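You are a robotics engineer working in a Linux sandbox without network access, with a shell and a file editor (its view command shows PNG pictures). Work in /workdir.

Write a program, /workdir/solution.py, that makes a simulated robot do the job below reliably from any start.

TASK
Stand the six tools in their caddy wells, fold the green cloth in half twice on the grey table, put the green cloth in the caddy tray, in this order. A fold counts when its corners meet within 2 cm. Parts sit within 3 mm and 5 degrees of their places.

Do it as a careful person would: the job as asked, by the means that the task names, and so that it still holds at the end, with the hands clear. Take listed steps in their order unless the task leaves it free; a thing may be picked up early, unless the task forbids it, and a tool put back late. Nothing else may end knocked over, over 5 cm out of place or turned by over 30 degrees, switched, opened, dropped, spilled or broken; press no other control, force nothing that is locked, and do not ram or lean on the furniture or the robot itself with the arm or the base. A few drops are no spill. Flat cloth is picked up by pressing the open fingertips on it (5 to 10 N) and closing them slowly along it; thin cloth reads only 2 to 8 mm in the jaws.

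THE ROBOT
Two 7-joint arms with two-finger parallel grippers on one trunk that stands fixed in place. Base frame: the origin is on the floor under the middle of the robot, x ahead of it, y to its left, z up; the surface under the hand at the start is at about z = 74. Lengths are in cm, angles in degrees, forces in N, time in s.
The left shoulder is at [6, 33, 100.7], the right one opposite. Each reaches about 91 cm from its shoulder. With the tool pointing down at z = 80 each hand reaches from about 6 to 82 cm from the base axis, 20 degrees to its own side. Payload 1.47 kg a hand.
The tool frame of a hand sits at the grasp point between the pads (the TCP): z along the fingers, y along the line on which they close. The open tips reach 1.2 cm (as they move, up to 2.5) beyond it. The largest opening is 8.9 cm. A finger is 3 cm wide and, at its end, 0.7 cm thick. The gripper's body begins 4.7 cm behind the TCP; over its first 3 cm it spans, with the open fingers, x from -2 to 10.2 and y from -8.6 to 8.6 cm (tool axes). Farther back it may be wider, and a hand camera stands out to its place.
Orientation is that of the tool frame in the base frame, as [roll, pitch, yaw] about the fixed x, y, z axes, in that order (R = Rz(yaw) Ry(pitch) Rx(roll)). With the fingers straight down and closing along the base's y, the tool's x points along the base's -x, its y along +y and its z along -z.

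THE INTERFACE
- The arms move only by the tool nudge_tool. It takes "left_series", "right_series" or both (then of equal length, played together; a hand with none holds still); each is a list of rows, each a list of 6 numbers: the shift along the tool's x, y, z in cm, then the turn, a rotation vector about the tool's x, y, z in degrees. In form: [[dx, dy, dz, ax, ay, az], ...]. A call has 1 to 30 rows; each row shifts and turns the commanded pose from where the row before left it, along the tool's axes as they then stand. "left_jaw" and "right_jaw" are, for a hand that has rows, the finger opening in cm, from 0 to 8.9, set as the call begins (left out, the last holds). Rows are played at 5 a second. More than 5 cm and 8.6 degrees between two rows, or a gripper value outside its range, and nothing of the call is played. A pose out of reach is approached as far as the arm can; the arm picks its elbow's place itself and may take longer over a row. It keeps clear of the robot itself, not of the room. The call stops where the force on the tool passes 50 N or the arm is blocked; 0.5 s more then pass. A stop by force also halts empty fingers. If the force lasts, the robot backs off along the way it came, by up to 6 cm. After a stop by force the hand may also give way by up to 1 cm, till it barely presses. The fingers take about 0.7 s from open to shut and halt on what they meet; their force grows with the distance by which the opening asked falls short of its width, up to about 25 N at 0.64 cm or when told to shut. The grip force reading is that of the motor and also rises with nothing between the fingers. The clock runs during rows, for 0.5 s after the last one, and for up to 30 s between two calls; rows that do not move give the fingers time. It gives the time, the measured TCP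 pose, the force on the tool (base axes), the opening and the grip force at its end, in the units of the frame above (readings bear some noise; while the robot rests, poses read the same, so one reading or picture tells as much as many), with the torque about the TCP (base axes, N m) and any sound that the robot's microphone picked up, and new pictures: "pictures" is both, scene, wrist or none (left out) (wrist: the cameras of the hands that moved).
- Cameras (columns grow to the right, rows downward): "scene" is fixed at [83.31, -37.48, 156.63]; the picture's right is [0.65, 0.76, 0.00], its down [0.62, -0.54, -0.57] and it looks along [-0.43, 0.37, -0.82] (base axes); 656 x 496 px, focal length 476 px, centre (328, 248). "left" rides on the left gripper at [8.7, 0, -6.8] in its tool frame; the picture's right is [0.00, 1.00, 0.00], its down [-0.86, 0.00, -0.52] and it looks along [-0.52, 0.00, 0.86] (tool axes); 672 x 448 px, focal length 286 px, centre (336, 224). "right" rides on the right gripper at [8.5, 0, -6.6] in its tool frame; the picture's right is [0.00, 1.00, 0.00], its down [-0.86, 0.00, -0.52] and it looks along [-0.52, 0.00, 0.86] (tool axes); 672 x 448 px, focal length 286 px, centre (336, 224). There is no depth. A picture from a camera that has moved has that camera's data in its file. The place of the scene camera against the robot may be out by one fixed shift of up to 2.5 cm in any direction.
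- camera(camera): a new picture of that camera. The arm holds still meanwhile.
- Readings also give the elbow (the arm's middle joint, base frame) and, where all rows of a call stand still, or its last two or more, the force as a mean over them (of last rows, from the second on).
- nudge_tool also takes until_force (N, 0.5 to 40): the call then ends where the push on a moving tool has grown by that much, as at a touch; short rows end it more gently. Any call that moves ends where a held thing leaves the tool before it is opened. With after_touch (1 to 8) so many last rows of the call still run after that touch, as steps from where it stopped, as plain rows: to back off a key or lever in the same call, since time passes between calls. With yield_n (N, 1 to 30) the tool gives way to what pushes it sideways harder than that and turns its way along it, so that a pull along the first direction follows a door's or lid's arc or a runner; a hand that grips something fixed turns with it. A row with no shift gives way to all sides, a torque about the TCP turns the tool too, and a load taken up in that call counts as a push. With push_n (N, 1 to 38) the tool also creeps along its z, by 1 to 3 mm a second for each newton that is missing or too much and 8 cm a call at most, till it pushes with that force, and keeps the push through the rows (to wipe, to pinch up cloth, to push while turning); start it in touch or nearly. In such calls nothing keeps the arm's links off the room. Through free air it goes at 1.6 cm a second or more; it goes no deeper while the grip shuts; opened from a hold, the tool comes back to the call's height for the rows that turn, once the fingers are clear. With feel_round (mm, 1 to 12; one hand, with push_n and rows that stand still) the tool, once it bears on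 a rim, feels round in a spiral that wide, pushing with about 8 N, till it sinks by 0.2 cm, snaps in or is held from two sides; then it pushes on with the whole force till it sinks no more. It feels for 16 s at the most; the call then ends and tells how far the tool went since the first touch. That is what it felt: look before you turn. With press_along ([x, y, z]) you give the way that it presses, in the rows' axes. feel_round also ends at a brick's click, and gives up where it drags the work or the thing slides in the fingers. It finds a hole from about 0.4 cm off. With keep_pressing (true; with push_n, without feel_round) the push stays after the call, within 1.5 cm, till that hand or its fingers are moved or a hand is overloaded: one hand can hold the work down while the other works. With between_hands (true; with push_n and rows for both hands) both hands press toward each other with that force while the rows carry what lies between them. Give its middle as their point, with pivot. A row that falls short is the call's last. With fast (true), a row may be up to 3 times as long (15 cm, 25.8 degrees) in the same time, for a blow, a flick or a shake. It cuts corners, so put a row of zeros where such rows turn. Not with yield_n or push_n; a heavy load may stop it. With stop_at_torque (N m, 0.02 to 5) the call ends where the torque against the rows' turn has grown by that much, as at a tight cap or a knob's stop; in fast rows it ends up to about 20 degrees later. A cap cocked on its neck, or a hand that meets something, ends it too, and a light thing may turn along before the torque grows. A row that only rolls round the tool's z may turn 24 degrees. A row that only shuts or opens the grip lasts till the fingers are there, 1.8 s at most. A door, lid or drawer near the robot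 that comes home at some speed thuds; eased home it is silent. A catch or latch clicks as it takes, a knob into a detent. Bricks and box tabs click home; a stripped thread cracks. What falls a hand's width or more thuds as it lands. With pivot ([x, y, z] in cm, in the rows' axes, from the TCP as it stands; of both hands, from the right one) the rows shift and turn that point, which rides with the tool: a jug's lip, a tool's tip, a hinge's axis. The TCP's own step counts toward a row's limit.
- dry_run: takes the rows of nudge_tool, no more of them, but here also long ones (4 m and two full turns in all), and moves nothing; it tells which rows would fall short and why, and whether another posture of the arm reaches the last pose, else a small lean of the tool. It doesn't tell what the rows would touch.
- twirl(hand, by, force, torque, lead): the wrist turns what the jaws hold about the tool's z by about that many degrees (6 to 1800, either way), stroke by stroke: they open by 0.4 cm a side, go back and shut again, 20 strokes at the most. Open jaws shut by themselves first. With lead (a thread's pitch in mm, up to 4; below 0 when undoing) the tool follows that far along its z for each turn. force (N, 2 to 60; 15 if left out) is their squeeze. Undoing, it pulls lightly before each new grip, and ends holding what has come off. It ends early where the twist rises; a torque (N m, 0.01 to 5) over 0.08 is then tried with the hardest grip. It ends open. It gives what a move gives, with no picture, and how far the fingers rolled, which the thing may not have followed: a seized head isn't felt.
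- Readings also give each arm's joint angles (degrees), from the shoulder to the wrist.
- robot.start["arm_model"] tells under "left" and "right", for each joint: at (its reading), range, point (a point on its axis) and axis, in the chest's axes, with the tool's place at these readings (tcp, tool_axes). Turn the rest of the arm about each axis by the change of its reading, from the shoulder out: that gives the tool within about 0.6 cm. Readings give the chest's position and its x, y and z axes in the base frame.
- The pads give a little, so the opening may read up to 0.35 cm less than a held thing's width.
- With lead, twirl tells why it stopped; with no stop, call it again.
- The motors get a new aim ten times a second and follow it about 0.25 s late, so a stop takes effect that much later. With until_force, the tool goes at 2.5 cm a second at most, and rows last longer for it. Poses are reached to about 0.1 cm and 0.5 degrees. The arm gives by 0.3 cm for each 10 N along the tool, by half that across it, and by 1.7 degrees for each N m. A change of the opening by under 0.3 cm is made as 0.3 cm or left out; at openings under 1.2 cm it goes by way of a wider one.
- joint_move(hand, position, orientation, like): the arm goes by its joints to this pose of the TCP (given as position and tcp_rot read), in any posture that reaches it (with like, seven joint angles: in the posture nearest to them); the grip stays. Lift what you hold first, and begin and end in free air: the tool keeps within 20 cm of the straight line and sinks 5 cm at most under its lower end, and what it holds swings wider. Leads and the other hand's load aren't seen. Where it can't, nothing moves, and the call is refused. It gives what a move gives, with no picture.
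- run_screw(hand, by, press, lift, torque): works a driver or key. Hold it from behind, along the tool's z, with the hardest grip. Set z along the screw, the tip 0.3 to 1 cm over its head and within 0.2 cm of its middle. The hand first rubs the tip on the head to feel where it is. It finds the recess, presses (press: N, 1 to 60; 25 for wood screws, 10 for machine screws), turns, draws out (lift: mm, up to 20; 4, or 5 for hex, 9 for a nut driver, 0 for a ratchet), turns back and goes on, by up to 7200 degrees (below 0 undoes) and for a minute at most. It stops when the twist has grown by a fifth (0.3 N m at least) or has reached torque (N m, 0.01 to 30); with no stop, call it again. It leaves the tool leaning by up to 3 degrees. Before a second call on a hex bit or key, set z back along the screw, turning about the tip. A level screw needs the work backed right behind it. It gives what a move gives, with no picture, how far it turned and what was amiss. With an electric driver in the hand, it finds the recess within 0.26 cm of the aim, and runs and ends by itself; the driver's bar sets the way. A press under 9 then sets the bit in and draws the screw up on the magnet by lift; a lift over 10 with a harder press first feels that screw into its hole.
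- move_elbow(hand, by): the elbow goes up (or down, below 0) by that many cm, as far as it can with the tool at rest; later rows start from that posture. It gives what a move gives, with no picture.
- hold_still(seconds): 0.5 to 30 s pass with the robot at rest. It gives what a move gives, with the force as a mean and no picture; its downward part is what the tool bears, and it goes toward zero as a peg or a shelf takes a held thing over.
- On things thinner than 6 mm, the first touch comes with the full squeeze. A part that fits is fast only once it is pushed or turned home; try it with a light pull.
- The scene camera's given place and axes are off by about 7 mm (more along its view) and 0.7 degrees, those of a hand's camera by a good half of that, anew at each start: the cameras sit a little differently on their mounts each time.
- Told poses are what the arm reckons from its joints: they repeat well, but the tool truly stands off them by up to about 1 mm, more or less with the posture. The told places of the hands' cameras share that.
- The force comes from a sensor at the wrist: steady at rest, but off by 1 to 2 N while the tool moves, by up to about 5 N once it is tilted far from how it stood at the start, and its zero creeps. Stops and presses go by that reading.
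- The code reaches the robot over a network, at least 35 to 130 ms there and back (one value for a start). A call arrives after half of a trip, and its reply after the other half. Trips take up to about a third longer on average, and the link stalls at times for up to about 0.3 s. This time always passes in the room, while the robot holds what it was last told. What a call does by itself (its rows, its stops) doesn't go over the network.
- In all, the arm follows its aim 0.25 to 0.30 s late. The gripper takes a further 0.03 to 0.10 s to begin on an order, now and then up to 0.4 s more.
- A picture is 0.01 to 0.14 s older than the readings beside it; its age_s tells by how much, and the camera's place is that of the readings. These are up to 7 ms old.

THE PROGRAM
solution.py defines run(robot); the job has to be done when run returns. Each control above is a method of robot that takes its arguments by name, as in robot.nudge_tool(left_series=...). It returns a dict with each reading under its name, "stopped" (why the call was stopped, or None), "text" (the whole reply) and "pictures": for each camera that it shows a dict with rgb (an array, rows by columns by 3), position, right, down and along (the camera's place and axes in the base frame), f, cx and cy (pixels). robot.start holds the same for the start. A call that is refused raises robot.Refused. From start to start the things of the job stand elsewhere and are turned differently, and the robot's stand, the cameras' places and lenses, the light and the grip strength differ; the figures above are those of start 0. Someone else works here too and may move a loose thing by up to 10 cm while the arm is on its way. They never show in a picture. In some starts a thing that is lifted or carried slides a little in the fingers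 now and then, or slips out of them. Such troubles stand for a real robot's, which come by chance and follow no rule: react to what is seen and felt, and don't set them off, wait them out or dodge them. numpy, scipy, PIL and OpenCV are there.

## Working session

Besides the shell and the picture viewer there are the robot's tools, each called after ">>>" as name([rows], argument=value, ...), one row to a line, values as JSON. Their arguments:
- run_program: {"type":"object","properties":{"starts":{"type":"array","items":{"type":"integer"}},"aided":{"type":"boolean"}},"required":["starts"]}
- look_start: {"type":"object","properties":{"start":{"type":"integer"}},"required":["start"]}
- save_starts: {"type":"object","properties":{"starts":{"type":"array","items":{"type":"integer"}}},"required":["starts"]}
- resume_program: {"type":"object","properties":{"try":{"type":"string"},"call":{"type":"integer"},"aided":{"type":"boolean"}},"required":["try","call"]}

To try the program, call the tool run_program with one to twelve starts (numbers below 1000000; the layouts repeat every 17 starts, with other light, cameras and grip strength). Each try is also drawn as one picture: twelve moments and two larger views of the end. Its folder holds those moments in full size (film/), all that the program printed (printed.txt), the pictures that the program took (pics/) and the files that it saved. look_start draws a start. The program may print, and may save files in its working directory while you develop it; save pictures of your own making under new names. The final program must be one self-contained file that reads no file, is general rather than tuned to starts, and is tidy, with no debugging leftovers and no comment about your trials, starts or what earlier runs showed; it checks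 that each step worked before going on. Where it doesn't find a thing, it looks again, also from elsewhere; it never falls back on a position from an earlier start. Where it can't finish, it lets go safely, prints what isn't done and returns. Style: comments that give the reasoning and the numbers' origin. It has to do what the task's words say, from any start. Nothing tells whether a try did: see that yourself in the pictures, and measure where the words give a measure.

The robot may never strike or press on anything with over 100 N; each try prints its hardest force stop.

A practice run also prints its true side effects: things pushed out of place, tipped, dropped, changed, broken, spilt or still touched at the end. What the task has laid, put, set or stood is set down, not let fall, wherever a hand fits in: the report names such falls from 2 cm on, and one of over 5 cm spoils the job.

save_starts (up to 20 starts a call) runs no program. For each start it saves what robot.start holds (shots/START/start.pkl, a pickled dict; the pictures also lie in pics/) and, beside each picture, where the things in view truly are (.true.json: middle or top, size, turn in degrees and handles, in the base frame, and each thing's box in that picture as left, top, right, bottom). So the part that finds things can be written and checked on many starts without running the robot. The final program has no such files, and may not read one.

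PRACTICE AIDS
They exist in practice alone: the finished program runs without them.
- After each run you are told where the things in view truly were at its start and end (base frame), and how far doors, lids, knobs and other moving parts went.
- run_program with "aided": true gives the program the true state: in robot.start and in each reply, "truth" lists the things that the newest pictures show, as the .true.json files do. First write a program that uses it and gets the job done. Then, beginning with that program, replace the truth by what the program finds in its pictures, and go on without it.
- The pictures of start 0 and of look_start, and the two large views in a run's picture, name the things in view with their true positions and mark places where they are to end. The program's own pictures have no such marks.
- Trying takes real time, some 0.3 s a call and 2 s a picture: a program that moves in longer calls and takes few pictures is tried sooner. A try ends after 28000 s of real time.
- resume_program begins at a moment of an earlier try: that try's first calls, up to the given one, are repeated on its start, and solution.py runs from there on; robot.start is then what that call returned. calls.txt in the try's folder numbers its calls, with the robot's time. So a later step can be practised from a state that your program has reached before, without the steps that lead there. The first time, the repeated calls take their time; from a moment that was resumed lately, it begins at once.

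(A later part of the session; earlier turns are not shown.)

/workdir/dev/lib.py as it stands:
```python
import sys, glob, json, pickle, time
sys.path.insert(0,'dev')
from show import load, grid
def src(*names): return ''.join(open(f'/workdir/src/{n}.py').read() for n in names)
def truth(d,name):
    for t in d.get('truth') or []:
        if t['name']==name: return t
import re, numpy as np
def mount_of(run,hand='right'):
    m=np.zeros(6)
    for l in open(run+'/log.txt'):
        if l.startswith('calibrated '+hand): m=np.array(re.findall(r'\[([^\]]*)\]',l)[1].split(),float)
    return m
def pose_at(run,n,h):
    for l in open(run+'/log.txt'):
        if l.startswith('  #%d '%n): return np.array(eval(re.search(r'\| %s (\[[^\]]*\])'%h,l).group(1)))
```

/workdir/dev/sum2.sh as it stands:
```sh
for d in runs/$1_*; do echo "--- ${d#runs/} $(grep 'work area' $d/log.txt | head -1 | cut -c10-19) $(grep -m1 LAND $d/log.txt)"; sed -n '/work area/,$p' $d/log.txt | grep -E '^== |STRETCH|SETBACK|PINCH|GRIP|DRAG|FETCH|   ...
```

>>> run_program(starts=[0,1,2,3,5,6,7,8,10,11,12,13], aided=true)

```text
start 0: the program ran to its end; ended at 334 s after 129 calls; force stops 0; side effects: none; picture: runs/032_start0/film.png
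truly, at the start (base frame, cm): putty pot middle [41.5, 10.2, 76.9], turned -91.0 degrees; lens fluid bottle middle [42.1, 17.2, 77.4], turned -91.0 degrees; air blower middle [32.6, 14.3, 79.8], turned -91.0 degrees; red lens brush middle [32.2, 20.8, 78.8], turned -91.0 degrees; screen spray middle [33.0, 7.6, 79.5], turned -91.0 degrees; swab tube middle [41.2, 22.5, 78.5], turned -91.0 degrees; green cloth middle [52.0, -23.1, 75.6], its own corners [[56.9, -13.6, 74.1], [49.6, -18.9, 74.1], [45.6, -36.6, 74.1], [61.5, -19.9, 74.1]], 27% lying open; grey table top [63.5, -37.2, 74.0], turned -90.0 degrees; caddy tray top [37.4, 14.8, 74.4], turned -91.0 degrees; cleaning caddy middle [42.4, 14.7, 75.2], turned -91.0 degrees; thumb nut middle [51.3, 44.2, 83.6], turned -90.0 degrees; scrap tray middle [53.5, 35.5, 75.2], turned -90.0 degrees; battery cell middle [51.3, 47.1, 78.1], turned -90.0 degrees; contact lid middle [51.3, 50.5, 82.2], turned -90.0 degrees; cell frame middle [51.3, 50.5, 81.0], turned -90.0 degrees; scorched cell middle [51.3, 49.4, 78.1], turned -90.0 degrees
truly, at the end (base frame, cm): putty pot middle [41.5, 10.2, 76.9], turned -91.0 degrees; lens fluid bottle middle [42.1, 17.2, 77.4], turned -91.0 degrees; air blower middle [32.6, 14.3, 79.8], turned -91.0 degrees; red lens brush middle [32.2, 20.8, 78.8], turned -91.0 degrees; screen spray middle [33.0, 7.6, 79.5], turned -91.0 degrees; swab tube middle [41.2, 22.5, 78.5], turned -91.0 degrees; green cloth middle [39.8, -25.0, 74.6], its own corners [[47.5, -10.6, 74.1], [53.2, -36.9, 74.2], [26.7, -42.1, 74.3], [29.4, -11.2, 74.1]], 80% lying open; grey table top [63.5, -37.2, 74.0], turned -90.0 degrees; cleaning caddy middle [42.4, 14.7, 75.2], turned -91.0 degrees

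start 1: the program ran to its end; ended at 348 s after 138 calls; force stops 0; side effects: none; picture: runs/032_start1/film.png
truly, at the start (base frame, cm): putty pot middle [45.2, 3.5, 76.9], turned 52.0 degrees; lens fluid bottle middle [40.5, -1.7, 77.4], turned 52.0 degrees; air blower middle [49.8, -5.2, 79.8], turned 52.0 degrees; red lens brush middle [46.2, -10.6, 78.8], turned 52.0 degrees; screen spray middle [53.5, 0.4, 79.5], turned 52.0 degrees; swab tube middle [38.0, -6.5, 78.5], turned 52.0 degrees; green cloth middle [36.2, -38.8, 76.1], its own corners [[42.7, -30.0, 74.1], [33.1, -36.1, 74.1], [27.5, -49.4, 74.1], [42.8, -38.8, 74.2]], 19% lying open; grey table top [58.5, -47.2, 74.0], turned -90.0 degrees; caddy tray top [45.7, -2.7, 74.4], turned 52.0 degrees; cleaning caddy middle [41.8, 0.4, 75.2], turned 52.0 degrees; thumb nut middle [46.3, 34.2, 83.6], turned -90.0 degrees; scrap tray middle [48.5, 25.5, 75.2], turned -90.0 degrees; battery cell middle [46.3, 37.1, 78.1], turned -90.0 degrees; contact lid middle [46.3, 40.5, 82.2], turned -90.0 degrees; cell frame middle [46.3, 40.5, 81.0], turned -90.0 degrees; powerpack base middle [46.3, 40.5, 79.0], turned -90.0 degrees
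truly, at the end (base frame, cm): putty pot middle [45.2, 3.5, 76.9], turned 52.0 degrees; lens fluid bottle middle [40.5, -1.7, 77.4], turned 52.0 degrees; air blower middle [49.8, -5.2, 79.8], turned 52.0 degrees; red lens brush middle [46.2, -10.6, 78.8], turned 52.0 degrees; screen spray middle [53.5, 0.4, 79.5], turned 52.0 degrees; swab tube middle [38.0, -6.5, 78.5], turned 52.0 degrees; green cloth middle [46.4, -34.9, 74.4], its own corners [[60.5, -50.8, 74.1], [60.3, -19.5, 74.4], [32.0, -21.8, 74.7], [33.8, -48.1, 75.7]], 86% lying open; grey table top [58.5, -47.2, 74.0], turned -90.0 degrees; caddy tray top [45.7, -2.7, 74.4], turned 52.0 degrees; orange t-shirt middle [83.7, -47.9, 78.4], its own corners (two of the hem, then the upper outer ends) [[74.3, -48.7, 74.3], [84.7, -46.1, 74.2], [75.6, -60.8, 75.2], [76.8, -42.0, 74.1]], the middle of its top edge [94.7, -51.1, 74.5], 12% lying open; cleaning caddy middle [41.8, 0.4, 75.2], turned 52.0 degrees

start 2: the program ran to its end; ended at 329 s after 118 calls; force stops 0; side effects: none; picture: runs/032_start2/film.png
truly, at the start (base frame, cm): putty pot middle [38.2, 14.7, 76.9], turned 87.0 degrees; lens fluid bottle middle [37.2, 7.7, 77.4], turned 87.0 degrees; air blower middle [46.9, 10.1, 79.8], turned 87.0 degrees; red lens brush middle [47.0, 3.6, 78.8], turned 87.0 degrees; screen spray middle [46.8, 16.8, 79.5], turned 87.0 degrees; swab tube middle [37.9, 2.4, 78.5], turned 87.0 degrees; green cloth middle [44.5, -22.7, 75.7], its own corners [[51.0, -13.9, 74.2], [42.4, -20.2, 74.1], [34.7, -29.7, 74.1], [54.2, -20.1, 74.1]], 25% lying open; grey table top [58.5, -42.2, 74.0], turned -90.0 degrees; caddy tray top [42.1, 9.9, 74.4], turned 87.0 degrees; cleaning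 caddy middle [37.1, 10.2, 75.2], turned 87.0 degrees; thumb nut middle [46.3, 39.2, 83.6], turned -90.0 degrees; scrap tray middle [48.5, 30.5, 75.2], turned -90.0 degrees; contact lid middle [46.3, 45.5, 82.2], turned -90.0 degrees; battery cell middle [46.3, 42.1, 78.1], turned -90.0 degrees; cell frame middle [46.3, 45.5, 81.0], turned -90.0 degrees
truly, at the end (base frame, cm): putty pot middle [38.2, 14.7, 76.9], turned 87.0 degrees; lens fluid bottle middle [37.2, 7.7, 77.4], turned 87.0 degrees; air blower middle [46.9, 10.1, 79.8], turned 87.0 degrees; red lens brush middle [47.0, 3.6, 78.8], turned 87.0 degrees; screen spray middle [46.8, 16.8, 79.5], turned 87.0 degrees; swab tube middle [37.9, 2.4, 78.5], turned 87.0 degrees; green cloth middle [34.8, -27.6, 74.5], its own corners [[23.0, -10.9, 74.1], [23.8, -39.4, 76.0], [44.7, -42.4, 75.3], [49.7, -13.7, 74.1]], 79% lying open; grey table top [58.5, -42.2, 74.0], turned -90.0 degrees; caddy tray top [42.1, 9.9, 74.4], turned 87.0 degrees; cleaning caddy middle [37.1, 10.2, 75.2], turned 87.0 degrees

start 3: the program ran to its end; ended at 320 s after 126 calls; force stops 0; side effects: none; picture: runs/032_start3/film.png
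truly, at the start (base frame, cm): putty pot middle [44.9, 8.7, 76.9], turned 94.0 degrees; lens fluid bottle middle [44.9, 1.7, 77.4], turned 94.0 degrees; air blower middle [54.1, 5.4, 79.8], turned 94.0 degrees; red lens brush middle [55.1, -1.0, 78.8], turned 94.0 degrees; screen spray middle [53.1, 12.1, 79.5], turned 94.0 degrees; swab tube middle [46.3, -3.5, 78.5], turned 94.0 degrees; green cloth middle [39.2, -26.8, 75.6], its own corners [[46.1, -18.1, 74.1], [37.2, -22.1, 74.1], [29.3, -36.1, 74.1], [47.8, -25.8, 74.2]], 25% lying open; grey table top [58.5, -42.2, 74.0], turned -90.0 degrees; caddy tray top [49.4, 4.6, 74.4], turned 94.0 degrees; cleaning caddy middle [44.4, 4.2, 75.2], turned 94.0 degrees; scrap tray middle [48.5, 30.5, 75.2], turned -90.0 degrees; thumb nut middle [46.3, 39.2, 83.6], turned -90.0 degrees; battery cell middle [46.3, 42.1, 78.1], turned -90.0 degrees; contact lid middle [46.3, 45.5, 82.2], turned -90.0 degrees; cell frame middle [46.3, 45.5, 81.0], turned -90.0 degrees; powerpack base middle [46.3, 45.5, 79.0], turned -90.0 degrees
truly, at the end (base frame, cm): putty pot middle [44.9, 8.7, 76.9], turned 94.0 degrees; lens fluid bottle middle [44.9, 1.7, 77.4], turned 94.0 degrees; air blower middle [54.1, 5.4, 79.8], turned 94.0 degrees; red lens brush middle [55.1, -1.0, 78.8], turned 94.0 degrees; screen spray middle [53.1, 12.1, 79.5], turned 94.0 degrees; swab tube middle [46.3, -3.5, 78.5], turned 94.0 degrees; green cloth middle [37.9, -25.8, 74.2], its own corners [[51.9, -9.5, 75.0], [54.5, -40.0, 74.1], [23.0, -42.4, 74.5], [22.8, -10.9, 74.1]], 96% lying open; grey table top [58.5, -42.2, 74.0], turned -90.0 degrees; caddy tray top [49.4, 4.6, 74.4], turned 94.0 degrees; cleaning caddy middle [44.4, 4.2, 75.2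], turned 94.0 degrees

start 5: the program ran to its end; ended at 309 s after 120 calls; force stops 0; side effects: none; picture: runs/032_start5/film.png
truly, at the start (base frame, cm): putty pot middle [39.1, -3.0, 76.9], turned -87.0 degrees; lens fluid bottle middle [39.3, 4.0, 77.4], turned -87.0 degrees; air blower middle [29.9, 0.6, 79.8], turned -87.0 degrees; red lens brush middle [29.1, 7.0, 78.8], turned -87.0 degrees; screen spray middle [30.7, -6.1, 79.5], turned -87.0 degrees; swab tube middle [38.1, 9.2, 78.5], turned -87.0 degrees; green cloth middle [39.4, -24.9, 76.0], its own corners [[46.9, -17.4, 74.6], [37.9, -21.9, 74.1], [34.9, -37.3, 74.1], [45.3, -22.1, 74.1]], 23% lying open; grey table top [58.5, -42.2, 74.0], turned -90.0 degrees; caddy tray top [34.7, 1.3, 74.4], turned -87.0 degrees; cleaning caddy middle [39.7, 1.5, 75.2], turned -87.0 degrees; scrap tray middle [48.5, 30.5, 75.2], turned -90.0 degrees; thumb nut middle [46.3, 39.2, 83.6], turned -90.0 degrees; battery cell middle [46.3, 42.1, 78.1], turned -90.0 degrees; contact lid middle [46.3, 45.5, 82.2], turned -90.0 degrees; cell frame middle [46.3, 45.5, 81.0], turned -90.0 degrees
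truly, at the end (base frame, cm): putty pot middle [39.1, -3.0, 76.9], turned -87.0 degrees; lens fluid bottle middle [39.3, 4.0, 77.4], turned -87.0 degrees; air blower middle [29.9, 0.6, 79.8], turned -87.0 degrees; red lens brush middle [29.1, 7.0, 78.8], turned -87.0 degrees; screen spray middle [30.7, -6.1, 79.5], turned -87.0 degrees; swab tube middle [38.1, 9.2, 78.5], turned -87.0 degrees; green cloth middle [45.5, -28.5, 74.5], its own corners [[60.2, -12.6, 74.2], [60.8, -44.0, 74.4], [38.9, -42.1, 74.3], [34.5, -14.4, 74.3]], 84% lying open; grey table top [58.5, -42.2, 74.0], turned -90.0 degrees; cleaning caddy middle [39.7, 1.5, 75.2], turned -87.0 degrees

start 6: the program crashed; ended at 113 s after 39 calls; force stops 0; side effects: cc cloth on the floor; picture: runs/032_start6/film.png
truly, at the start (base frame, cm): putty pot middle [44.4, 12.8, 76.9], turned 122.0 degrees; lens fluid bottle middle [47.6, 6.6, 77.4], turned 122.0 degrees; air blower middle [54.1, 14.2, 79.8], turned 122.0 degrees; red lens brush middle [58.0, 8.9, 78.8], turned 122.0 degrees; screen spray middle [50.2, 19.6, 79.5], turned 122.0 degrees; swab tube middle [51.3, 2.6, 78.5], turned 122.0 degrees; green cloth middle [44.3, -29.9, 75.6], its own corners [[51.2, -20.2, 74.1], [43.2, -25.9, 74.1], [33.8, -39.2, 74.1], [49.8, -34.7, 74.1]], 24% lying open; grey table top [63.5, -42.2, 74.0], turned -90.0 degrees; caddy tray top [50.3, 11.2, 74.4], turned 122.0 degrees; cleaning caddy middle [46.1, 8.6, 75.2], turned 122.0 degrees; thumb nut middle [51.3, 39.2, 83.6], turned -90.0 degrees; scrap tray middle [53.5, 30.5, 75.2], turned -90.0 degrees; battery cell middle [51.3, 42.1, 78.1], turned -90.0 degrees; contact lid middle [51.3, 45.5, 82.2], turned -90.0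 degrees; cell frame middle [51.3, 45.5, 81.0], turned -90.0 degrees; scorched cell middle [51.3, 44.4, 78.1], turned -90.0 degrees
truly, at the end (base frame, cm): putty pot middle [44.4, 12.8, 76.9], turned 122.0 degrees; lens fluid bottle middle [47.6, 6.6, 77.4], turned 122.0 degrees; air blower middle [54.1, 14.2, 79.8], turned 122.0 degrees; red lens brush middle [58.0, 8.9, 78.8], turned 122.0 degrees; screen spray middle [50.2, 19.6, 79.5], turned 122.0 degrees; swab tube middle [51.3, 2.6, 78.5], turned 122.0 degrees; green cloth middle [27.9, -13.1, 1.0], its own corners [[28.0, 5.4, 0.1], [28.3, -10.3, 0.3], [23.1, -33.2, 0.1], [29.0, -7.3, 0.1]], 35% lying open; grey table top [63.5, -42.2, 74.0], turned -90.0 degrees; caddy tray top [50.3, 11.2, 74.4], turned 122.0 degrees
Traceback (most recent call last):
  File "solution.py", line 1900, in run
    o, box = survey(c)
             ~~~~~~^^^
  File "solution.py", line 1853, in survey
    o = c.hands.look(0); box = o.box(RIGHT); DEV_state(c, o, box)
  File "solution.py", line 1222, in look
    raise GiveUp("I can't find the cloth")
<run_path>.GiveUp: I can't find the cloth

start 7: the program ran to its end; ended at 337 s after 133 calls; force stops 0; side effects: none; picture: runs/032_start7/film.png
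truly, at the start (base frame, cm): putty pot middle [45.5, 17.9, 76.9], turned 88.0 degrees; lens fluid bottle middle [44.7, 10.9, 77.4], turned 88.0 degrees; air blower middle [54.3, 13.5, 79.8], turned 88.0 degrees; red lens brush middle [54.6, 7.0, 78.8], turned 88.0 degrees; screen spray middle [54.1, 20.2, 79.5], turned 88.0 degrees; swab tube middle [45.5, 5.5, 78.5], turned 88.0 degrees; green cloth middle [40.6, -21.8, 76.0], its own corners [[46.8, -15.1, 74.5], [37.4, -18.1, 74.1], [34.9, -33.4, 74.1], [48.5, -22.4, 74.1]], 22% lying open; grey table top [58.5, -32.2, 74.0], turned -90.0 degrees; caddy tray top [49.5, 13.2, 74.4], turned 88.0 degrees; cleaning caddy middle [44.5, 13.4, 75.2], turned 88.0 degrees; scrap tray middle [48.5, 40.5, 75.2], turned -90.0 degrees; thumb nut middle [46.3, 49.2, 83.6], turned -90.0 degrees; battery cell middle [46.3, 52.1, 78.1], turned -90.0 degrees; contact lid middle [46.3, 55.5, 82.2], turned -90.0 degrees; cell frame middle [46.3, 55.5, 81.0], turned -90.0 degrees
truly, at the end (base frame, cm): lens fluid bottle middle [44.7, 10.9, 77.4], turned 88.0 degrees; red lens brush middle [54.6, 7.0, 78.8], turned 88.0 degrees; screen spray middle [54.1, 20.2, 79.5], turned 88.0 degrees; swab tube middle [45.5, 5.5, 78.5], turned 88.0 degrees; green cloth middle [45.6, -26.2, 74.4], its own corners [[36.7, -10.8, 74.9], [35.6, -39.3, 74.1], [60.5, -42.2, 75.0], [60.5, -11.1, 75.0]], 86% lying open; grey table top [58.5, -32.2, 74.0], turned -90.0 degrees; cleaning caddy middle [44.5, 13.4, 75.2], turned 88.0 degrees

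start 8: the program ran to its end; ended at 328 s after 127 calls; force stops 0; side effects: none; picture: runs/032_start8/film.png
truly, at the start (base frame, cm): putty pot middle [45.4, 12.5, 76.9], turned 91.0 degrees; lens fluid bottle middle [45.1, 5.5, 77.4], turned 91.0 degrees; air blower middle [54.5, 8.7, 79.8], turned 91.0 degrees; red lens brush middle [55.1, 2.2, 78.8], turned 91.0 degrees; screen spray middle [53.8, 15.4, 79.5], turned 91.0 degrees; swab tube middle [46.2, 0.2, 78.5], turned 91.0 degrees; green cloth middle [42.6, -32.7, 75.7], its own corners [[46.6, -23.7, 74.1], [37.8, -29.6, 74.1], [32.4, -40.9, 74.1], [48.3, -34.6, 74.7]], 26% lying open; grey table top [58.5, -47.2, 74.0], turned -90.0 degrees; caddy tray top [49.7, 8.1, 74.4], turned 91.0 degrees; cleaning caddy middle [44.7, 8.0, 75.2], turned 91.0 degrees; thumb nut middle [46.3, 34.2, 83.6], turned -90.0 degrees; scrap tray middle [48.5, 25.5, 75.2], turned -90.0 degrees; contact lid middle [46.3, 40.5, 82.2], turned -90.0 degrees; cell frame middle [46.3, 40.5, 81.0], turned -90.0 degrees; powerpack base middle [46.3, 40.5, 79.0], turned -90.0 degrees; thumb nut middle [46.3, 46.8, 83.6], turned -90.0 degrees
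truly, at the end (base frame, cm): putty pot middle [45.4, 12.5, 76.9], turned 91.0 degrees; lens fluid bottle middle [45.1, 5.5, 77.4], turned 91.0 degrees; air blower middle [54.5, 8.7, 79.8], turned 91.0 degrees; red lens brush middle [55.1, 2.2, 78.8], turned 91.0 degrees; screen spray middle [53.8, 15.4, 79.5], turned 91.0 degrees; swab tube middle [46.2, 0.2, 78.5], turned 91.0 degrees; green cloth middle [35.0, -29.3, 74.4], its own corners [[25.8, -13.1, 74.1], [25.0, -41.1, 74.1], [49.8, -45.4, 74.2], [48.6, -14.5, 74.1]], 81% lying open; grey table top [58.5, -47.2, 74.0], turned -90.0 degrees; caddy tray top [49.7, 8.1, 74.4], turned 91.0 degrees; cleaning caddy middle [44.7, 8.0, 75.2], turned 91.0 degrees

start 10: the program ran to its end; ended at 304 s after 126 calls; force stops 0; side effects: none; picture: runs/032_start10/film.png
truly, at the start (base frame, cm): putty pot middle [42.8, 1.6, 76.9], turned -78.0 degrees; lens fluid bottle middle [41.8, 8.6, 77.4], turned -78.0 degrees; air blower middle [33.2, 3.6, 79.8], turned -78.0 degrees; red lens brush middle [31.3, 9.8, 78.8], turned -78.0 degrees; screen spray middle [35.1, -2.8, 79.5], turned -78.0 degrees; swab tube middle [39.7, 13.5, 78.5], turned -78.0 degrees; green cloth middle [41.6, -29.6, 75.9], its own corners [[47.8, -20.5, 74.1], [38.5, -25.6, 74.1], [31.4, -38.1, 74.1], [44.3, -30.0, 74.2]], 21% lying open; grey table top [58.5, -42.2, 74.0], turned -90.0 degrees; caddy tray top [37.8, 5.1, 74.4], turned -78.0 degrees; cleaning caddy middle [42.7, 6.2, 75.2], turned -78.0 degrees; thumb nut middle [46.3, 39.2, 83.6], turned -90.0 degrees; scrap tray middle [48.5, 30.5, 75.2], turned -90.0 degrees; orange t-shirt middle [83.7, -42.9, 78.4], its own corners (two of the hem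, then the upper outer ends) [[74.3, -43.7, 74.3], [84.7, -41.1, 74.2], [75.6, -55.8, 75.2], [76.8, -37.0, 74.1]], the middle of its top edge [94.7, -46.1, 74.5], 12% lying open
truly, at the end (base frame, cm): putty pot middle [42.8, 1.6, 76.9], turned -78.0 degrees; lens fluid bottle middle [41.8, 8.6, 77.4], turned -78.0 degrees; air blower middle [33.2, 3.6, 79.8], turned -78.0 degrees; red lens brush middle [31.3, 9.8, 78.8], turned -78.0 degrees; screen spray middle [35.1, -2.8, 79.5], turned -78.0 degrees; swab tube middle [39.7, 13.5, 78.5], turned -78.0 degrees; green cloth middle [38.1, -26.5, 74.4], its own corners [[53.8, -11.8, 74.9], [23.0, -10.6, 74.1], [24.6, -41.3, 74.1], [47.3, -37.0, 75.2]], 92% lying open; grey table top [58.5, -42.2, 74.0], turned -90.0 degrees; caddy tray top [37.8, 5.1, 74.4], turned -78.0 degrees; cleaning caddy middle [42.7, 6.2, 75.2], turned -78.0 degrees

start 11: the program ran to its end; ended at 311 s after 126 calls; force stops 1, the hardest at 50 N; side effects: none; picture: runs/032_start11/film.png
truly, at the start (base frame, cm): putty pot middle [41.2, 14.5, 76.9], turned 105.0 degrees; lens fluid bottle middle [42.5, 7.6, 77.4], turned 105.0 degrees; air blower middle [50.9, 12.9, 79.8], turned 105.0 degrees; red lens brush middle [53.0, 6.8, 78.8], turned 105.0 degrees; screen spray middle [48.7, 19.3, 79.5], turned 105.0 degrees; swab tube middle [44.8, 2.7, 78.5], turned 105.0 degrees; green cloth middle [42.4, -24.7, 75.7], its own corners [[51.2, -17.4, 74.2], [42.1, -21.3, 74.1], [31.2, -32.2, 74.1], [48.6, -29.1, 74.1]], 20% lying open; grey table top [58.5, -42.2, 74.0], turned -90.0 degrees; caddy tray top [46.4, 11.2, 74.4], turned 105.0 degrees; cleaning caddy middle [41.6, 10.0, 75.2], turned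 105.0 degrees; thumb nut middle [46.3, 39.2, 83.6], turned -90.0 degrees; scrap tray middle [48.5, 30.5, 75.2], turned -90.0 degrees; contact lid middle [46.3, 45.5, 82.2], turned -90.0 degrees; battery cell middle [46.3, 42.1, 78.1], turned -90.0 degrees; cell frame middle [46.3, 45.5, 81.0], turned -90.0 degrees; scorched cell middle [46.3, 44.4, 78.1], turned -90.0 degrees
truly, at the end (base frame, cm): lens fluid bottle middle [42.5, 7.6, 77.4], turned 105.0 degrees; screen spray middle [48.7, 19.3, 79.5], turned 105.0 degrees; swab tube middle [44.8, 2.7, 78.5], turned 105.0 degrees; green cloth middle [51.4, -31.2, 74.4], its own corners [[59.0, -16.4, 74.1], [61.2, -47.2, 74.3], [36.8, -45.9, 74.3], [38.4, -14.9, 74.2]], 75% lying open; grey table top [58.5, -42.2, 74.0], turned -90.0 degrees; orange t-shirt middle [83.7, -42.9, 78.4], its own corners (two of the hem, then the upper outer ends) [[74.3, -43.7, 74.3], [84.7, -41.1, 74.2], [75.6, -55.8, 75.2], [76.8, -37.0, 74.1]], the middle of its top edge [94.7, -46.1, 74.5], 12% lying open; cleaning caddy middle [41.6, 10.0, 75.2], turned 105.0 degrees

start 12: the program ran to its end; ended at 342 s after 131 calls; force stops 0; side effects: none; picture: runs/032_start12/film.png
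truly, at the start (base frame, cm): putty pot middle [45.7, 4.8, 76.9], turned 11.0 degrees; lens fluid bottle middle [38.8, 3.9, 77.4], turned 11.0 degrees; air blower middle [43.6, -4.8, 79.8], turned 11.0 degrees; red lens brush middle [37.3, -6.6, 78.8], turned 11.0 degrees; screen spray middle [50.0, -3.0, 79.5], turned 11.0 degrees; swab tube middle [33.8, 1.9, 78.5], turned 11.0 degrees; green cloth middle [50.1, -30.1, 75.6], its own corners [[53.5, -19.9, 74.1], [48.6, -26.8, 74.1], [41.5, -42.5, 74.1], [57.3, -30.8, 74.1]], 21% lying open; grey table top [63.5, -42.2, 74.0], turned -90.0 degrees; caddy tray top [42.1, -0.2, 74.4], turned 11.0 degrees; cleaning caddy middle [41.1, 4.7, 75.2], turned 11.0 degrees; scrap tray middle [53.5, 30.5, 75.2], turned -90.0 degrees; thumb nut middle [51.3, 39.2, 83.6], turned -90.0 degrees; battery cell middle [51.3, 42.1, 78.1], turned -90.0 degrees; contact lid middle [51.3, 45.5, 82.2], turned -90.0 degrees; cell frame middle [51.3, 45.5, 81.0], turned -90.0 degrees
truly, at the end (base frame, cm): putty pot middle [45.7, 4.8, 76.9], turned 11.0 degrees; lens fluid bottle middle [38.8, 3.9, 77.4], turned 11.0 degrees; air blower middle [43.6, -4.8, 79.8], turned 11.0 degrees; red lens brush middle [37.3, -6.6, 78.8], turned 11.0 degrees; screen spray middle [50.0, -3.0, 79.5], turned 11.0 degrees; swab tube middle [33.8, 1.9, 78.5], turned 11.0 degrees; green cloth middle [28.4, -29.8, 74.9], its own corners [[24.8, -51.1, 75.6], [39.0, -25.9, 75.5], [24.0, -16.2, 75.0], [36.2, -24.4, 74.1]], 29% lying open; grey table top [63.5, -42.2, 74.0], turned -90.0 degrees; caddy tray top [42.1, -0.2, 74.4], turned 11.0 degrees; cleaning caddy middle [41.1, 4.7, 75.2], turned 11.0 degrees

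start 13: the program ran to its end; ended at 305 s after 117 calls; force stops 0; side effects: none; picture: runs/032_start13/film.png
truly, at the start (base frame, cm): putty pot middle [37.7, 6.9, 76.9], turned 159.0 degrees; lens fluid bottle middle [44.1, 3.9, 77.4], turned 159.0 degrees; air blower middle [44.8, 13.8, 79.8], turned 159.0 degrees; red lens brush middle [51.0, 11.9, 78.8], turned 159.0 degrees; screen spray middle [38.3, 15.8, 79.5], turned 159.0 degrees; swab tube middle [49.4, 2.9, 78.5], turned 159.0 degrees; green cloth middle [34.7, -22.5, 75.9], its own corners [[43.0, -15.4, 74.5], [32.5, -19.7, 74.1], [26.1, -32.0, 74.1], [43.0, -21.2, 74.1]], 23% lying open; grey table top [58.5, -42.2, 74.0], turned -90.0 degrees; caddy tray top [43.5, 9.2, 74.4], turned 159.0 degrees; cleaning caddy middle [41.6, 4.5, 75.2], turned 159.0 degrees; thumb nut middle [46.3, 39.2, 83.6], turned -90.0 degrees; scrap tray middle [48.5, 30.5, 75.2], turned -90.0 degrees; contact lid middle [46.3, 45.5, 82.2], turned -90.0 degrees; cell frame middle [46.3, 45.5, 81.0], turned -90.0 degrees; powerpack base middle [46.3, 45.5, 79.0], turned -90.0 degrees
truly, at the end (base frame, cm): putty pot middle [37.7, 6.9, 76.9], turned 159.0 degrees; lens fluid bottle middle [44.1, 3.9, 77.4], turned 159.0 degrees; swab tube middle [49.4, 2.9, 78.5], turned 159.0 degrees; green cloth middle [47.3, -32.2, 74.5], its own corners [[60.6, -48.6, 74.6], [33.3, -46.8, 74.4], [34.1, -15.9, 74.7], [61.5, -17.4, 74.3]], 85% lying open; grey table top [58.5, -42.2, 74.0], turned -90.0 degrees; orange t-shirt middle [83.7, -42.9, 78.4], its own corners (two of the hem, then the upper outer ends) [[74.3, -43.7, 74.3], [84.7, -41.1, 74.2], [75.6, -55.8, 75.2], [76.8, -37.0, 74.1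]], the middle of its top edge [94.7, -46.1, 74.5], 12% lying open; cleaning caddy middle [41.6, 4.5, 75.2], turned 159.0 degrees
```

```bash
cd /workdir && bash dev/sum2.sh 032 | sed 's/\*\* /\n     /g' | cut -c1-200
```

```text
--- 032_start0  28.5 -11 
 a259#8 |lA3.6 rC2.7 [0.2 0.2] (33 tips-1)
 a519#29 |lA3.8 rB2.3 [0.3 0.2] (21 side1)
 A1.3/1.4 B1.8/1.2 C1.1/0.6 D0.7/0.5 a862#48 |lD3.7 rC4.7 [0.2 0.0] [0.3 ] (21 side-1)
 A0.1/0.2 B2.3/1.5 C0.7/0.3 D0.5/0.2 a896#74 |lA4.9 rB1.9 [0.2 0.2] (21 side1)
 A0.3/0.2 B2.3/1.5 C1.0/0.9 D3.2/0.3 a884#93 |lA4.6L10 rB2.7 [0.4 0.5] (20 side1)
 A0.4/0.4 B1.8/0.9 C2.3/1.7 D3.3/0.1 a856#112 |lD4.5 rC4.2 [0.2 0.2] (21 side-1)
--- 032_start1  25 -19.8 
 a186#8 |lA2.7L8 rC3.7 [0.0 0.6] [0.1 ] [0.5 ] (23 tips1)
 a325#38 |lB3.6 rC4.5 [0.3 0.1] [0.3 ] (22 side-1)
 a625#64 |lB3.8 rC4.3 [0.2 0.2] (25 side-1)
 a681#83 |lB3.9 rA4.0 [0.2 0.3] (21 side1)
 A0.1/0.3 B0.5/0.5 C3.1/0.4 D1.5/0.0 a860#102 |lB4.1L26 rA4.3 [0.2 0.2] (21 side1)
 a838#121 |lB3.9L26 rA4.1 [0.3 0.2] (21 side1)
--- 032_start10  25 -11 
 a207#8 |lA3.4 rC5.4 [0.0 0.6] [0.3 ] (21 tips1)
 a592#33 |lB3.6 rC4.3 [0.2 0.2] (21 side-1)
 A1.7/0.9 B0.8/1.0 C0.3/0.3 D1.8/0.8 a893#52 |lB4.2 rC4.6 [0.2 0.2] (21 side-1)
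 A1.9/0.9 B0.7/0.9 C3.3/1.0 D2.0/1.3 a884#71 |lA4.8 rD0.6 [0.4 0.2] (23 side1)
 a820#90 |lB4.1 rC2.8 [0.2 0.3] (21 side-1)
 A2.1/0.0 B0.2/0.4 C2.1/0.6 D1.9/3.3 a923#109 |lB4.3 rC3.6 [0.2 0.2] (21 side-1)
--- 032_start11  25 -11 
 a192#8 |lA3.5 rC2.7 [0.0 0.2] [0.1 ] [0.4 ] (24 tips1)
 a600#38 |lA2.6 rB3.0 [0.1 0.3] (34 tips-1)
 a679#57 |lD3.7 rC3.7 [0.2 0.2] (21 side1)
 A1.1/0.1 B3.1/0.5 C0.3/0.3 D0.2/0.5 a897#76 |lA4.2 rB4.0 [0.3 0.2] (21 side-1)
 a813#95 |lD3.3 rC4.8 [0.4 0.2] SB:stopped in row 10 (left hand): the force on the tool passed 
 a328#109 |lA2.1 rB3.1 [0.1 0.5] (27 side1)
--- 032_start12  28.0 -15. 
 a203#8 |lA2.7L6 rC3.1 [0.0 0.2] [0.0 ] [0.3 ] (30 tips-1)
 a518#41 |lA3.0 rB2.1 [0.2 0.0] [0.2 ] SB:stopped in row 15 (right hand): the held thing left the tool
 a263#61 |lC4.0L6 rA5.4 [0.7 0.4] (22 tips1)
 a288#79 |lC2.8L10 rA7.8 [0.6 0.3] (21 tips1)
 a308#97 |lC4.0L8 rA3.9 [0.6 0.2] (28 tips1)
 a322#115 |lC3.7L12 rA3.7 [0.6 0.5] (33 tips-1)
--- 032_start13  25 -16.2 
 a233#8 |lD3.2 rC3.3 [0.3 0.2] (15 tips1)
 a508#26 |lD4.1L12 rB4.6 [0.2 0.6] (30 tips-1)
 a665#44 |lC4.4L16 rB3.9 [0.2 0.2] (21 side1)
 a771#63 |lD3.1 rA3.0 [0.6 0.2] (24 tips1)
 a792#81 |lC3.9 rB4.3 [0.2 0.2] (21 side-1)
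 A0.5/0.1 B0.9/0.3 C3.5/3.2 D2.7/0.7 a882#100 |lD4.1 rA3.9 [0.2 0.2] (21 side1)
--- 032_start2  25 -11 
 a239#8 |lA3.5 rC3.1 [0.2 0.2] (33 tips-1)
 a516#27 |lB2.2L10 rC1.9 [0.3 0.3] (22 side1)
 a713#46 |lA3.4 rD4.9 [0.2 0.8] (18 tips1)
 a621#64 |lA6.1L8 rC1.3 [0.3 0.6] (32 tips-1)
 a546#82 |lD1.9L12 rC3.9 [0.4 0.4] (20 side1)
 a796#101 |lA4.4 rB0.0 [0.2 0.3] (22 side-1)
--- 032_start3  25 -11 
 a242#8 |lB3.0 rC3.0 [0.2 0.2] (28 tips1)
 a624#27 |lA3.2 rB2.6 [0.1 0.2] [0.2 ] (24 side-1)
 A0.5/0.6 B0.4/0.4 C1.2/1.2 D2.4/0.0 a853#53 |lD4.3 rC4.0 [0.6 0.2] (21 side1)
 a840#72 |lD3.8L4 rC4.0 [0.4 0.2] (21 side1)
 a799#91 |lA3.2 rB2.9 [0.2 0.2] (24 tips1)
 a698#109 |lD4.3 rC4.0 [0.2 0.2] (21 side-1)
--- 032_start5  25 -12.2 
 a230#8 |lA4.7 rC2.8 [0.5 0.2] (37 tips-1)
 a468#27 |lA2.5 rB2.0 [0.2 0.2] (21 side1)
 a845#46 |lA3.9L6 rB3.8 [0.2 0.2] (21 side1)
 a844#65 |lA4.1L4 rB4.4 [0.3 0.3] (21 side1)
 a845#84 |lA4.2L8 rB4.3 [0.2 0.2] (21 side1)
 A0.5/0.8 B0.1/0.3 C3.1/0.3 D2.7/0.0 a852#103 |lA4.1L6 rB4.5 [0.4 0.2] (21 side1)
--- 032_start6  28.0 -11 
 a228#8 |lA3.4 rC2.9 [0.0 0.2] [0.4 ] (32 tips-1)
--- 032_start7  25 -11 
 a215#8 |lA3.6 rC3.1 [0.2 0.0] [0.5 ] (38 tips-1)
 a416#33 |lD2.5L2 rC3.6 [0.0 0.4] [0.7 ] (24 side1)
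 a813#59 |lA3.4 rB1.2 [0.1 0.2] (21 side-1)
 a790#78 |lD3.0 rC4.0 [0.2 0.3] (20 side1)
 A2.7/0.2 B2.1/1.2 C0.3/0.3 D0.5/0.2 a893#97 |lA4.7 rB1.8 [0.1 0.2] (23 side-1)
 A2.3/0.2 B1.8/0.8 C0.2/0.0 D0.4/0.2 a855#116 |lD3.6 rC4.0 [0.2 0.2] (21 side1)
--- 032_start8  25 -11 
 a249#8 |lA3.2 rC3.1 [0.3 0.2] (26 tips1)
 a636#27 |lA3.4 rB3.2 [0.1 0.3] [0.3 ] (24 side-1)
 A1.0/1.0 B0.4/0.6 C0.6/0.0 D2.3/0.3 a899#53 |lD2.5 rC4.8 [0.4 0.2] (20 side1)
 a840#72 |lA3.3 rB3.1 [0.4 0.4] (22 side-1)
 A2.5/0.1 B0.8/0.5 C0.3/0.3 D1.2/0.6 a861#91 |lD3.5 rC4.5 [0.2 0.3] (20 side1)
 A2.7/0.0 B1.1/0.5 C0.9/0.0 D0.8/0.6 a880#110 |lA3.4 rB3.8 [0.4 0.3] (21 side-1)
```

```bash
cd /workdir && sed -n '/work area/,$p' runs/032_start6/log.txt | cut -c1-260; grep -B3 -A3 -i 'passed\|50 N' runs/032_start11/log.txt | cut -c1-260
```

```text
work area 28.0 -11
  #8 nudge w45 t33.2 right_jaw=8.9  | r [38.83, -28.95, 112.03, -180.13, 18.1, -0.23] 13 F[-0.1, -0.5, -0.1] g8.89 0.0 j7 38.8
      cloth [[51.2, -20.2, 74.1], [43.2, -25.9, 74.1], [33.8, -39.2, 74.1], [49.8, -34.7, 74.1]] 0.24 79.3
== spread 228 8
  hold 1.9 [ 51.19 -20.09] [ 33.55 -39.21] False 2.4 None
  hold 0.7 [ 50.56 -24.72] [ 33.55 -39.21] False 0.9 None
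  hold 0.4 [ 51.19 -20.09] [ 40.16 -42.17] False 0.9 None
  #9 nudge w53 t39.1 left_jaw=3.5 right_jaw=3.5  | l [48.55, -22.31, 85.07, 175.6, 0.1, -0.01] 25 F[0.2, 0.0, -0.2] g3.49 0.1 j7 47.0 | r [36.57, -38.28, 85.09, -319.1, 0.01, 0.14] 25 F[-0.1, -0.2, -0.1] g3.56 0.0 j7 144.0
      cloth [[51.2, -20.2, 74.1], [43.2, -25.9, 74.1], [33.8, -39.2, 74.1], [49.8, -34.7, 74.1]] 0.24 79.3
  same left 0.9584775086505191
  same right 0.9792387543252595
  PINCH l A 3.4 closing off diag 47 lean 0
  PINCH r C 2.9 closing off diag 66 lean 0
  #10 nudge w61 t43.3 until_force=4 left_jaw=3.5 right_jaw=3.5  | l [48.57, -22.31, 76.41, 175.6, 0.11, 0.09] 6 F[0.1, 0.0, -0.1] g3.49 0.1 j7 46.9 | r [36.59, -38.45, 76.49, -319.1, 0.01, 0.14] 6 F[-0.4, 0.1, -0.1] g3.56 0.1 j7 139.0
  #11 nudge w73 t45.4 until_force=3 TOUCH | l [48.62, -22.4, 74.38, 175.5, 0.09, -0.11] 7 F[0.0, 0.6, 2.1] g3.49 0.1 j7 46.9 | r [36.54, -38.4, 74.13, -319.1, -0.16, -0.27] 7 F[-0.4, -0.2, 1.7] g3.56 0.0 j7 135.0
  #12 nudge w82 t46.8 push_n=6  | l [48.59, -22.36, 74.34, 175.6, -0.11, -0.09] 2 F[0.8, 0.3, 4.2] g3.49 0.1 j7 46.8 | r [36.67, -38.37, 74.09, -319.3, 0.11, -0.43] 2 F[-1.1, -1.3, 6.8] g3.49 1.0 j7 135.3
  #13 nudge w96 t48.6 push_n=6 left_jaw=0.0 right_jaw=0.0  | l [48.56, -22.49, 74.25, 175.6, -0.13, -0.39] 1 F[0.1, -0.6, 5.3] g0.0 22.9 j7 46.7 | r [36.73, -38.43, 74.13, -319.5, 0.03, -0.5] 1 F[0.5, -0.7, 4.5] g0.25 27.3 j7 135.5
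  GRIP 3.5 6 0.0 0.25
  #14 nudge w104 t49.8 push_n=6 left_jaw=3.5  | l [48.61, -22.42, 74.16, 175.6, -0.43, -0.37] 1 F[0.8, 0.1, 4.6] g3.53 0.2 j7 46.5
  #15 nudge w110 t50.8   | l [48.56, -22.28, 75.1, 175.6, -0.51, -0.06] 2 F[0.2, -0.1, -0.5] g3.49 0.2 j7 46.6 | r [36.53, -38.43, 75.26, -319.4, -0.17, -0.41] 2 F[-0.4, -0.3, -0.2] g0.25 28.3 j7 138.2
  #16 nudge w117 t52.0 until_force=4 left_jaw=4.5  | l [48.57, -22.35, 76.62, 175.6, 0.2, -0.02] 1 F[0.3, 0.0, 0.0] g4.46 0.1 j7 47.1
  #17 nudge w128 t54.0 until_force=3 TOUCH | l [48.58, -22.43, 74.28, 175.6, 0.09, -0.11] 7 F[0.1, 0.2, 1.4] g4.46 0.0 j7 47.0
  #18 nudge w134 t55.0 push_n=10  | l [48.58, -22.6, 74.13, 175.6, 0.16, -0.51] 2 F[0.2, -0.4, 6.3] g4.57 1.3 j7 46.9
  #19 nudge w162 t60.6 push_n=10 left_jaw=0.0  | l [48.62, -22.84, 74.27, 175.3, 0.03, -0.81] 1 F[0.0, -2.4, 9.9] g0.4 7.6 j7 46.6
  GRIP 4.5 10 0.4
  #20 nudge w168 t61.6   | l [48.52, -22.41, 74.52, 175.2, 0.09, -0.11] 2 F[0.3, 0.1, 0.1] g0.29 4.3 j7 46.8
  #21 nudge w193 t65.8   | l [31.99, -14.15, 109.04, 180.1, -0.0, 0.1] 18 F[0.4, 0.2, -0.4] g0.29 4.1 j7 61.1 | r [31.98, -34.03, 108.96, -282.8, -0.29, 0.07] 18 F[-0.2, -0.1, -0.2] g0.25 28.1 j7 118.9
  #22 nudge w224 t72.4 until_force=1.5  | r [32.12, -44.5, 108.99, -282.4, -0.2, 0.04] 30 F[-0.2, 0.2, -0.3] g0.25 28.0 j7 106.0
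  #23 nudge w234 t74.5 until_force=1.5 TOUCH | r [32.08, -46.41, 108.98, -282.5, -0.17, 0.14] 30 F[-0.4, 1.2, -0.4] g0.25 27.9 j7 104.0
STRETCH 31.618272183997554 0.29 0.25 -1 tips
  #24 nudge w253 t77.7   | l [60.89, -14.04, 104.39, 180.04, 15.24, -12.88] 13 F[0.3, -0.9, -0.4] g0.29 4.4 j7 39.2 | r [61.01, -45.77, 104.5, -282.5, 0.08, -0.12] 13 F[-0.1, 0.5, -0.2] g0.25 28.0 j7 76.0
  #25 nudge w279 t82.1   | l [28.04, -13.96, 77.37, 180.1, -0.2, -0.2] 19 F[0.4, -0.7, -0.1] g0.29 4.4 j7 65.1 | r [28.05, -45.49, 77.26, -282.5, 0.2, -0.04] 19 F[-0.1, 0.4, 0.0] g0.25 28.3 j7 105.4
  #26 nudge w291 t84.3   | l [28.03, -13.97, 74.6, 179.7, 0.0, 0.2] 8 F[0.1, -1.0, 0.1] g0.29 4.0 j7 65.4 | r [28.04, -45.65, 74.67, -282.6, 0.1, -0.02] 8 F[-0.4, 0.3, 0.1] g0.25 27.7 j7 105.8
  #27 nudge w299 t85.5 until_force=1.5 TOUCH | l [28.07, -14.04, 74.27, 179.6, 0.0, 0.2] 3 F[0.2, -0.8, 0.6] g0.29 4.5 j7 65.3 | r [28.05, -45.67, 74.3, -282.5, 0.1, -0.02] 3 F[-0.3, 0.4, 1.3] g0.25 28.1 j7 105.7
  #28 nudge w303 t86.3 push_n=3  | l [28.04, -14.02, 74.24, 179.7, 0.0, 0.2] 1 F[0.6, -0.9, 1.0] g0.29 4.3 j7 65.4 | r [28.05, -45.66, 74.3, -282.5, 0.12, 0.08] 1 F[-0.4, 0.3, 1.3] g0.25 28.1 j7 105.6
  #29 nudge w308 t87.5 push_n=3 right_jaw=4.5 left_jaw=4.5  | l [28.02, -13.98, 74.15, 179.7, 0.0, 0.2] 1 F[0.1, 0.1, 0.3] g4.43 0.0 j7 65.3 | r [28.07, -45.64, 74.22, -282.6, 0.12, 0.08] 1 F[-0.1, -0.5, 0.3] g4.43 0.0 j7 105.6
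  #30 nudge w314 t88.7 push_n=2  | l [26.54, -13.74, 74.08, 179.7, 0.0, 0.1] 3 F[0.9, -0.3, 2.2] g4.43 0.6 j7 66.8 | r [26.56, -45.97, 74.14, -282.6, 0.14, 0.17] 3 F[0.3, 0.0, 2.0] g4.43 0.1 j7 104.4
  #31 nudge w319 t89.9   | l [26.48, -13.64, 77.9, 179.7, 0.0, 0.2] 3 F[0.2, 0.0, -0.1] g4.43 0.1 j7 66.7 | r [26.49, -45.97, 78.06, -282.6, 0.22, 0.05] 3 F[-0.2, -0.2, 0.0] g4.43 0.0 j7 102.8
  #32 nudge w336 t93.5   | l [33.89, 14.02, 101.99, 89.9, 0.4, -0.1] 15 F[0.3, 0.0, -0.4] g4.43 0.0 j7 -46.5
  #33 nudge w341 t98.2 right_jaw=8.9  | r [36.44, -29.81, 112.02, -180.22, 17.8, -0.16] 20 F[-0.4, -0.6, 0.1] g8.89 0.0 j7 37.0
      cloth [[28.0, 5.4, 0.1], [28.3, -10.3, 0.3], [23.1, -33.2, 0.1], [29.0, -7.3, 0.1]] 0.35 3.7
  #34 nudge w343 t99.7 right_jaw=8.9  | r [38.82, -33.02, 113.9, -179.8, 17.9, 0.06] 4 F[-0.4, -0.5, -0.1] g8.89 0.1 j7 31.8
      cloth [[28.0, 5.4, 0.1], [28.3, -10.3, 0.3], [23.1, -33.2, 0.1], [29.0, -7.3, 0.1]] 0.35 3.7
  #35 nudge w346 t102.3   | l [29.95, 45.04, 104.0, 120.1, -0.3, -0.29] 9 F[0.3, -0.3, 0.0] g4.43 0.0 j7 -51.9
  #36 nudge w349 t105.5 right_jaw=8.9  | r [39.83, 8.79, 114.1, -180.37, 18.0, 0.08] 13 F[-0.3, -0.9, -0.1] g8.89 0.1 j7 58.7
      cloth [[28.0, 5.4, 0.1], [28.3, -10.3, 0.3], [23.1, -33.2, 0.1], [29.0, -7.3, 0.1]] 0.35 3.7
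  #37 nudge w353 t108.9 right_jaw=8.9  | r [55.94, -33.04, 114.11, -179.72, 18.4, -0.01] 14 F[-0.1, -0.8, 0.2] g8.89 0.0 j7 11.1
      cloth [[28.0, 5.4, 0.1], [28.3, -10.3, 0.3], [23.1, -33.2, 0.1], [29.0, -7.3, 0.1]] 0.35 3.7
  #38 nudge w357 t111.6 right_jaw=8.9  | r [35.65, -56.0, 114.08, -180.22, 17.7, -0.16] 10 F[0.1, -0.6, -0.1] g8.89 0.0 j7 -4.8
      cloth [[28.0, 5.4, 0.1], [28.3, -10.3, 0.3], [23.1, -33.2, 0.1], [29.0, -7.3, 0.1]] 0.35 3.7
  #39 nudge w359 t112.8 right_jaw=8.9  | r [35.86, -55.94, 113.95, -180.17, 18.0, 0.14] 3 F[-0.2, -0.9, 0.1] g8.89 0.0 j7 -4.7
      cloth [[28.0, 5.4, 0.1], [28.3, -10.3, 0.3], [23.1, -33.2, 0.1], [29.0, -7.3, 0.1]] 0.35 3.7
STRETCH 33.866835980645014 0.19 0.19 -1 tips
  #48 nudge w447 t124.5   | l [55.81, -14.01, 102.33, 132.19, 8.65, -8.22] 13 F[-0.3, -0.8, -0.2] g0.19 28.1 j7 -8.3 | r [55.85, -47.81, 102.29, -159.7, -0.03, 0.09] 13 F[-0.3, 0.9, -0.3] g0.19 27.7 j7 3.0
  #49 nudge w467 t128.7   | l [25.03, -14.13, 77.27, 132.5, -0.07, 0.07] 18 F[0.0, -0.5, -0.2] g0.19 28.0 j7 17.7 | r [24.93, -47.72, 77.32, -160.2, 0.03, -0.09] 18 F[-0.1, 0.4, -0.5] g0.19 27.8 j7 -3.8
  #50 nudge w479 t130.8   | l [25.02, -13.96, 74.67, 132.5, 0.2, -0.22] 8 F[0.1, -1.3, 0.1] g0.19 27.9 j7 17.6 | r [25.05, -48.03, 74.81, -159.8, -0.02, -0.22] 8 F[-0.5, 0.0, 3.9] g0.19 27.5 j7 -4.8
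  #51 nudge w482 t131.8 until_force=1.5 TOUCH | l [24.99, -13.95, 74.58, 132.5, 0.2, -0.22] 3 F[0.1, -1.1, 0.1] g0.19 27.9 j7 17.6 | r [25.03, -47.98, 74.82, -159.8, 0.03, -0.09] 3 F[0.1, 1.0, 2.7] g0.19 28.5 j7 -4.9
  #52 nudge w485 t132.6 push_n=3  | l [24.98, -14.01, 74.48, 132.5, 0.2, -0.22] 1 F[0.0, -0.9, 0.1] g0.19 27.9 j7 17.6 | r [25.04, -47.96, 74.84, -159.8, 0.03, -0.09] 1 F[-0.1, 0.8, 2.9] g0.19 27.7 j7 -4.9
  #53 nudge w488 t133.8 push_n=3 left_jaw=3.5 right_jaw=3.5  | l [24.98, -14.0, 74.48, 132.5, 0.2, -0.22] 1 F[0.0, 0.0, 0.0] g3.53 0.0 j7 17.6 | r [25.05, -47.97, 74.73, -159.8, 0.03, -0.09] 1 F[-0.4, 0.4, -0.9] g3.5 0.0 j7 -4.9
--
  #101 nudge w959 t253.1 push_n=6 left_jaw=0.0 right_jaw=0.0  | l [49.07, -17.79, 74.23, 174.9, -0.09, 0.11] 1 F[0.5, -0.5, 6.3] g0.46 28.5 j7 47.2 | r [48.43, -38.26, 74.17, -185.2, 0.19, -0.12] 1 F[0.3, 0.7, 6.0] g0.23 11.8 j7 -25.7
  GRIP 3.2 6 0.46 0.23
  #102 nudge w968 t254.1   | l [48.89, -17.67, 75.01, 174.9, -0.27, 0.33] 2 F[0.3, -1.2, -0.2] g0.46 27.6 j7 47.2 | r [48.32, -38.28, 75.11, -185.2, 0.09, -0.11] 2 F[0.5, -0.3, -0.6] g0.23 11.6 j7 -23.8
  #103 nudge w993 t256.4  stopped in row 10 (left hand): the force on the tool passed its limit at 50 N (the reading | l [45.39, -17.22, 94.91, 175.0, 0.42, 0.26] 18 F[-1.4, -1.8, -0.2] g0.46 28.0 j7 49.1 | r [44.97, -37.61, 95.17, -185.5, 0.39, -0.14] 18 F[0.
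SETBACK stopped in row 10 (left hand): the force on the tool passed its limit at 50 N (the readings are from after the stop); the commanded pose is now the measured one
  #104 nudge w1033 t259.6   | l [31.14, -16.0, 76.06, 175.3, -0.02, -0.2] 13 F[0.5, 0.9, 0.4] g0.46 27.9 j7 62.2 | r [30.67, -30.96, 75.91, -185.3, -0.2, 0.02] 13 F[0.3, -0.1, -0.8] g0.23 11.9 j7 36.2
  #105 nudge w1041 t260.8 left_jaw=3.0 right_jaw=3.0  | l [31.08, -16.01, 76.01, 175.3, -0.21, -0.08] 1 F[0.1, 0.0, -0.1] g3.04 0.0 j7 62.1 | r [30.66, -30.96, 75.91, -185.3, -0.2, 0.02] 1 F[0.3, -0.1, -0.8] g2.96 0.1 j7 36.2
  #106 nudge w1043 t261.6   | l [31.07, -15.99, 76.22, 175.3, -0.21, -0.08] 1 F[0.3, -0.2, -0.2] g3.04 0.0 j7 62.1 | r [30.65, -30.98, 76.11, -185.3, -0.2, 0.02] 1 F[0.3, 0.0, -1.1] g2.96 0.0 j7 36.2
```

```bash
cd /workdir && ls runs/032_start6/film | head -20; python3 dev/top.py 6 '032_start5:==' '032_start0:==' '032_start8:==' '032_start10:=='
```

```text
00_0s.png
01_19s.png
02_26s.png
03_39s.png
04_45s.png
05_61s.png
06_66s.png
07_78s.png
08_84s.png
09_98s.png
10_105s.png
11_113s.png
24
```

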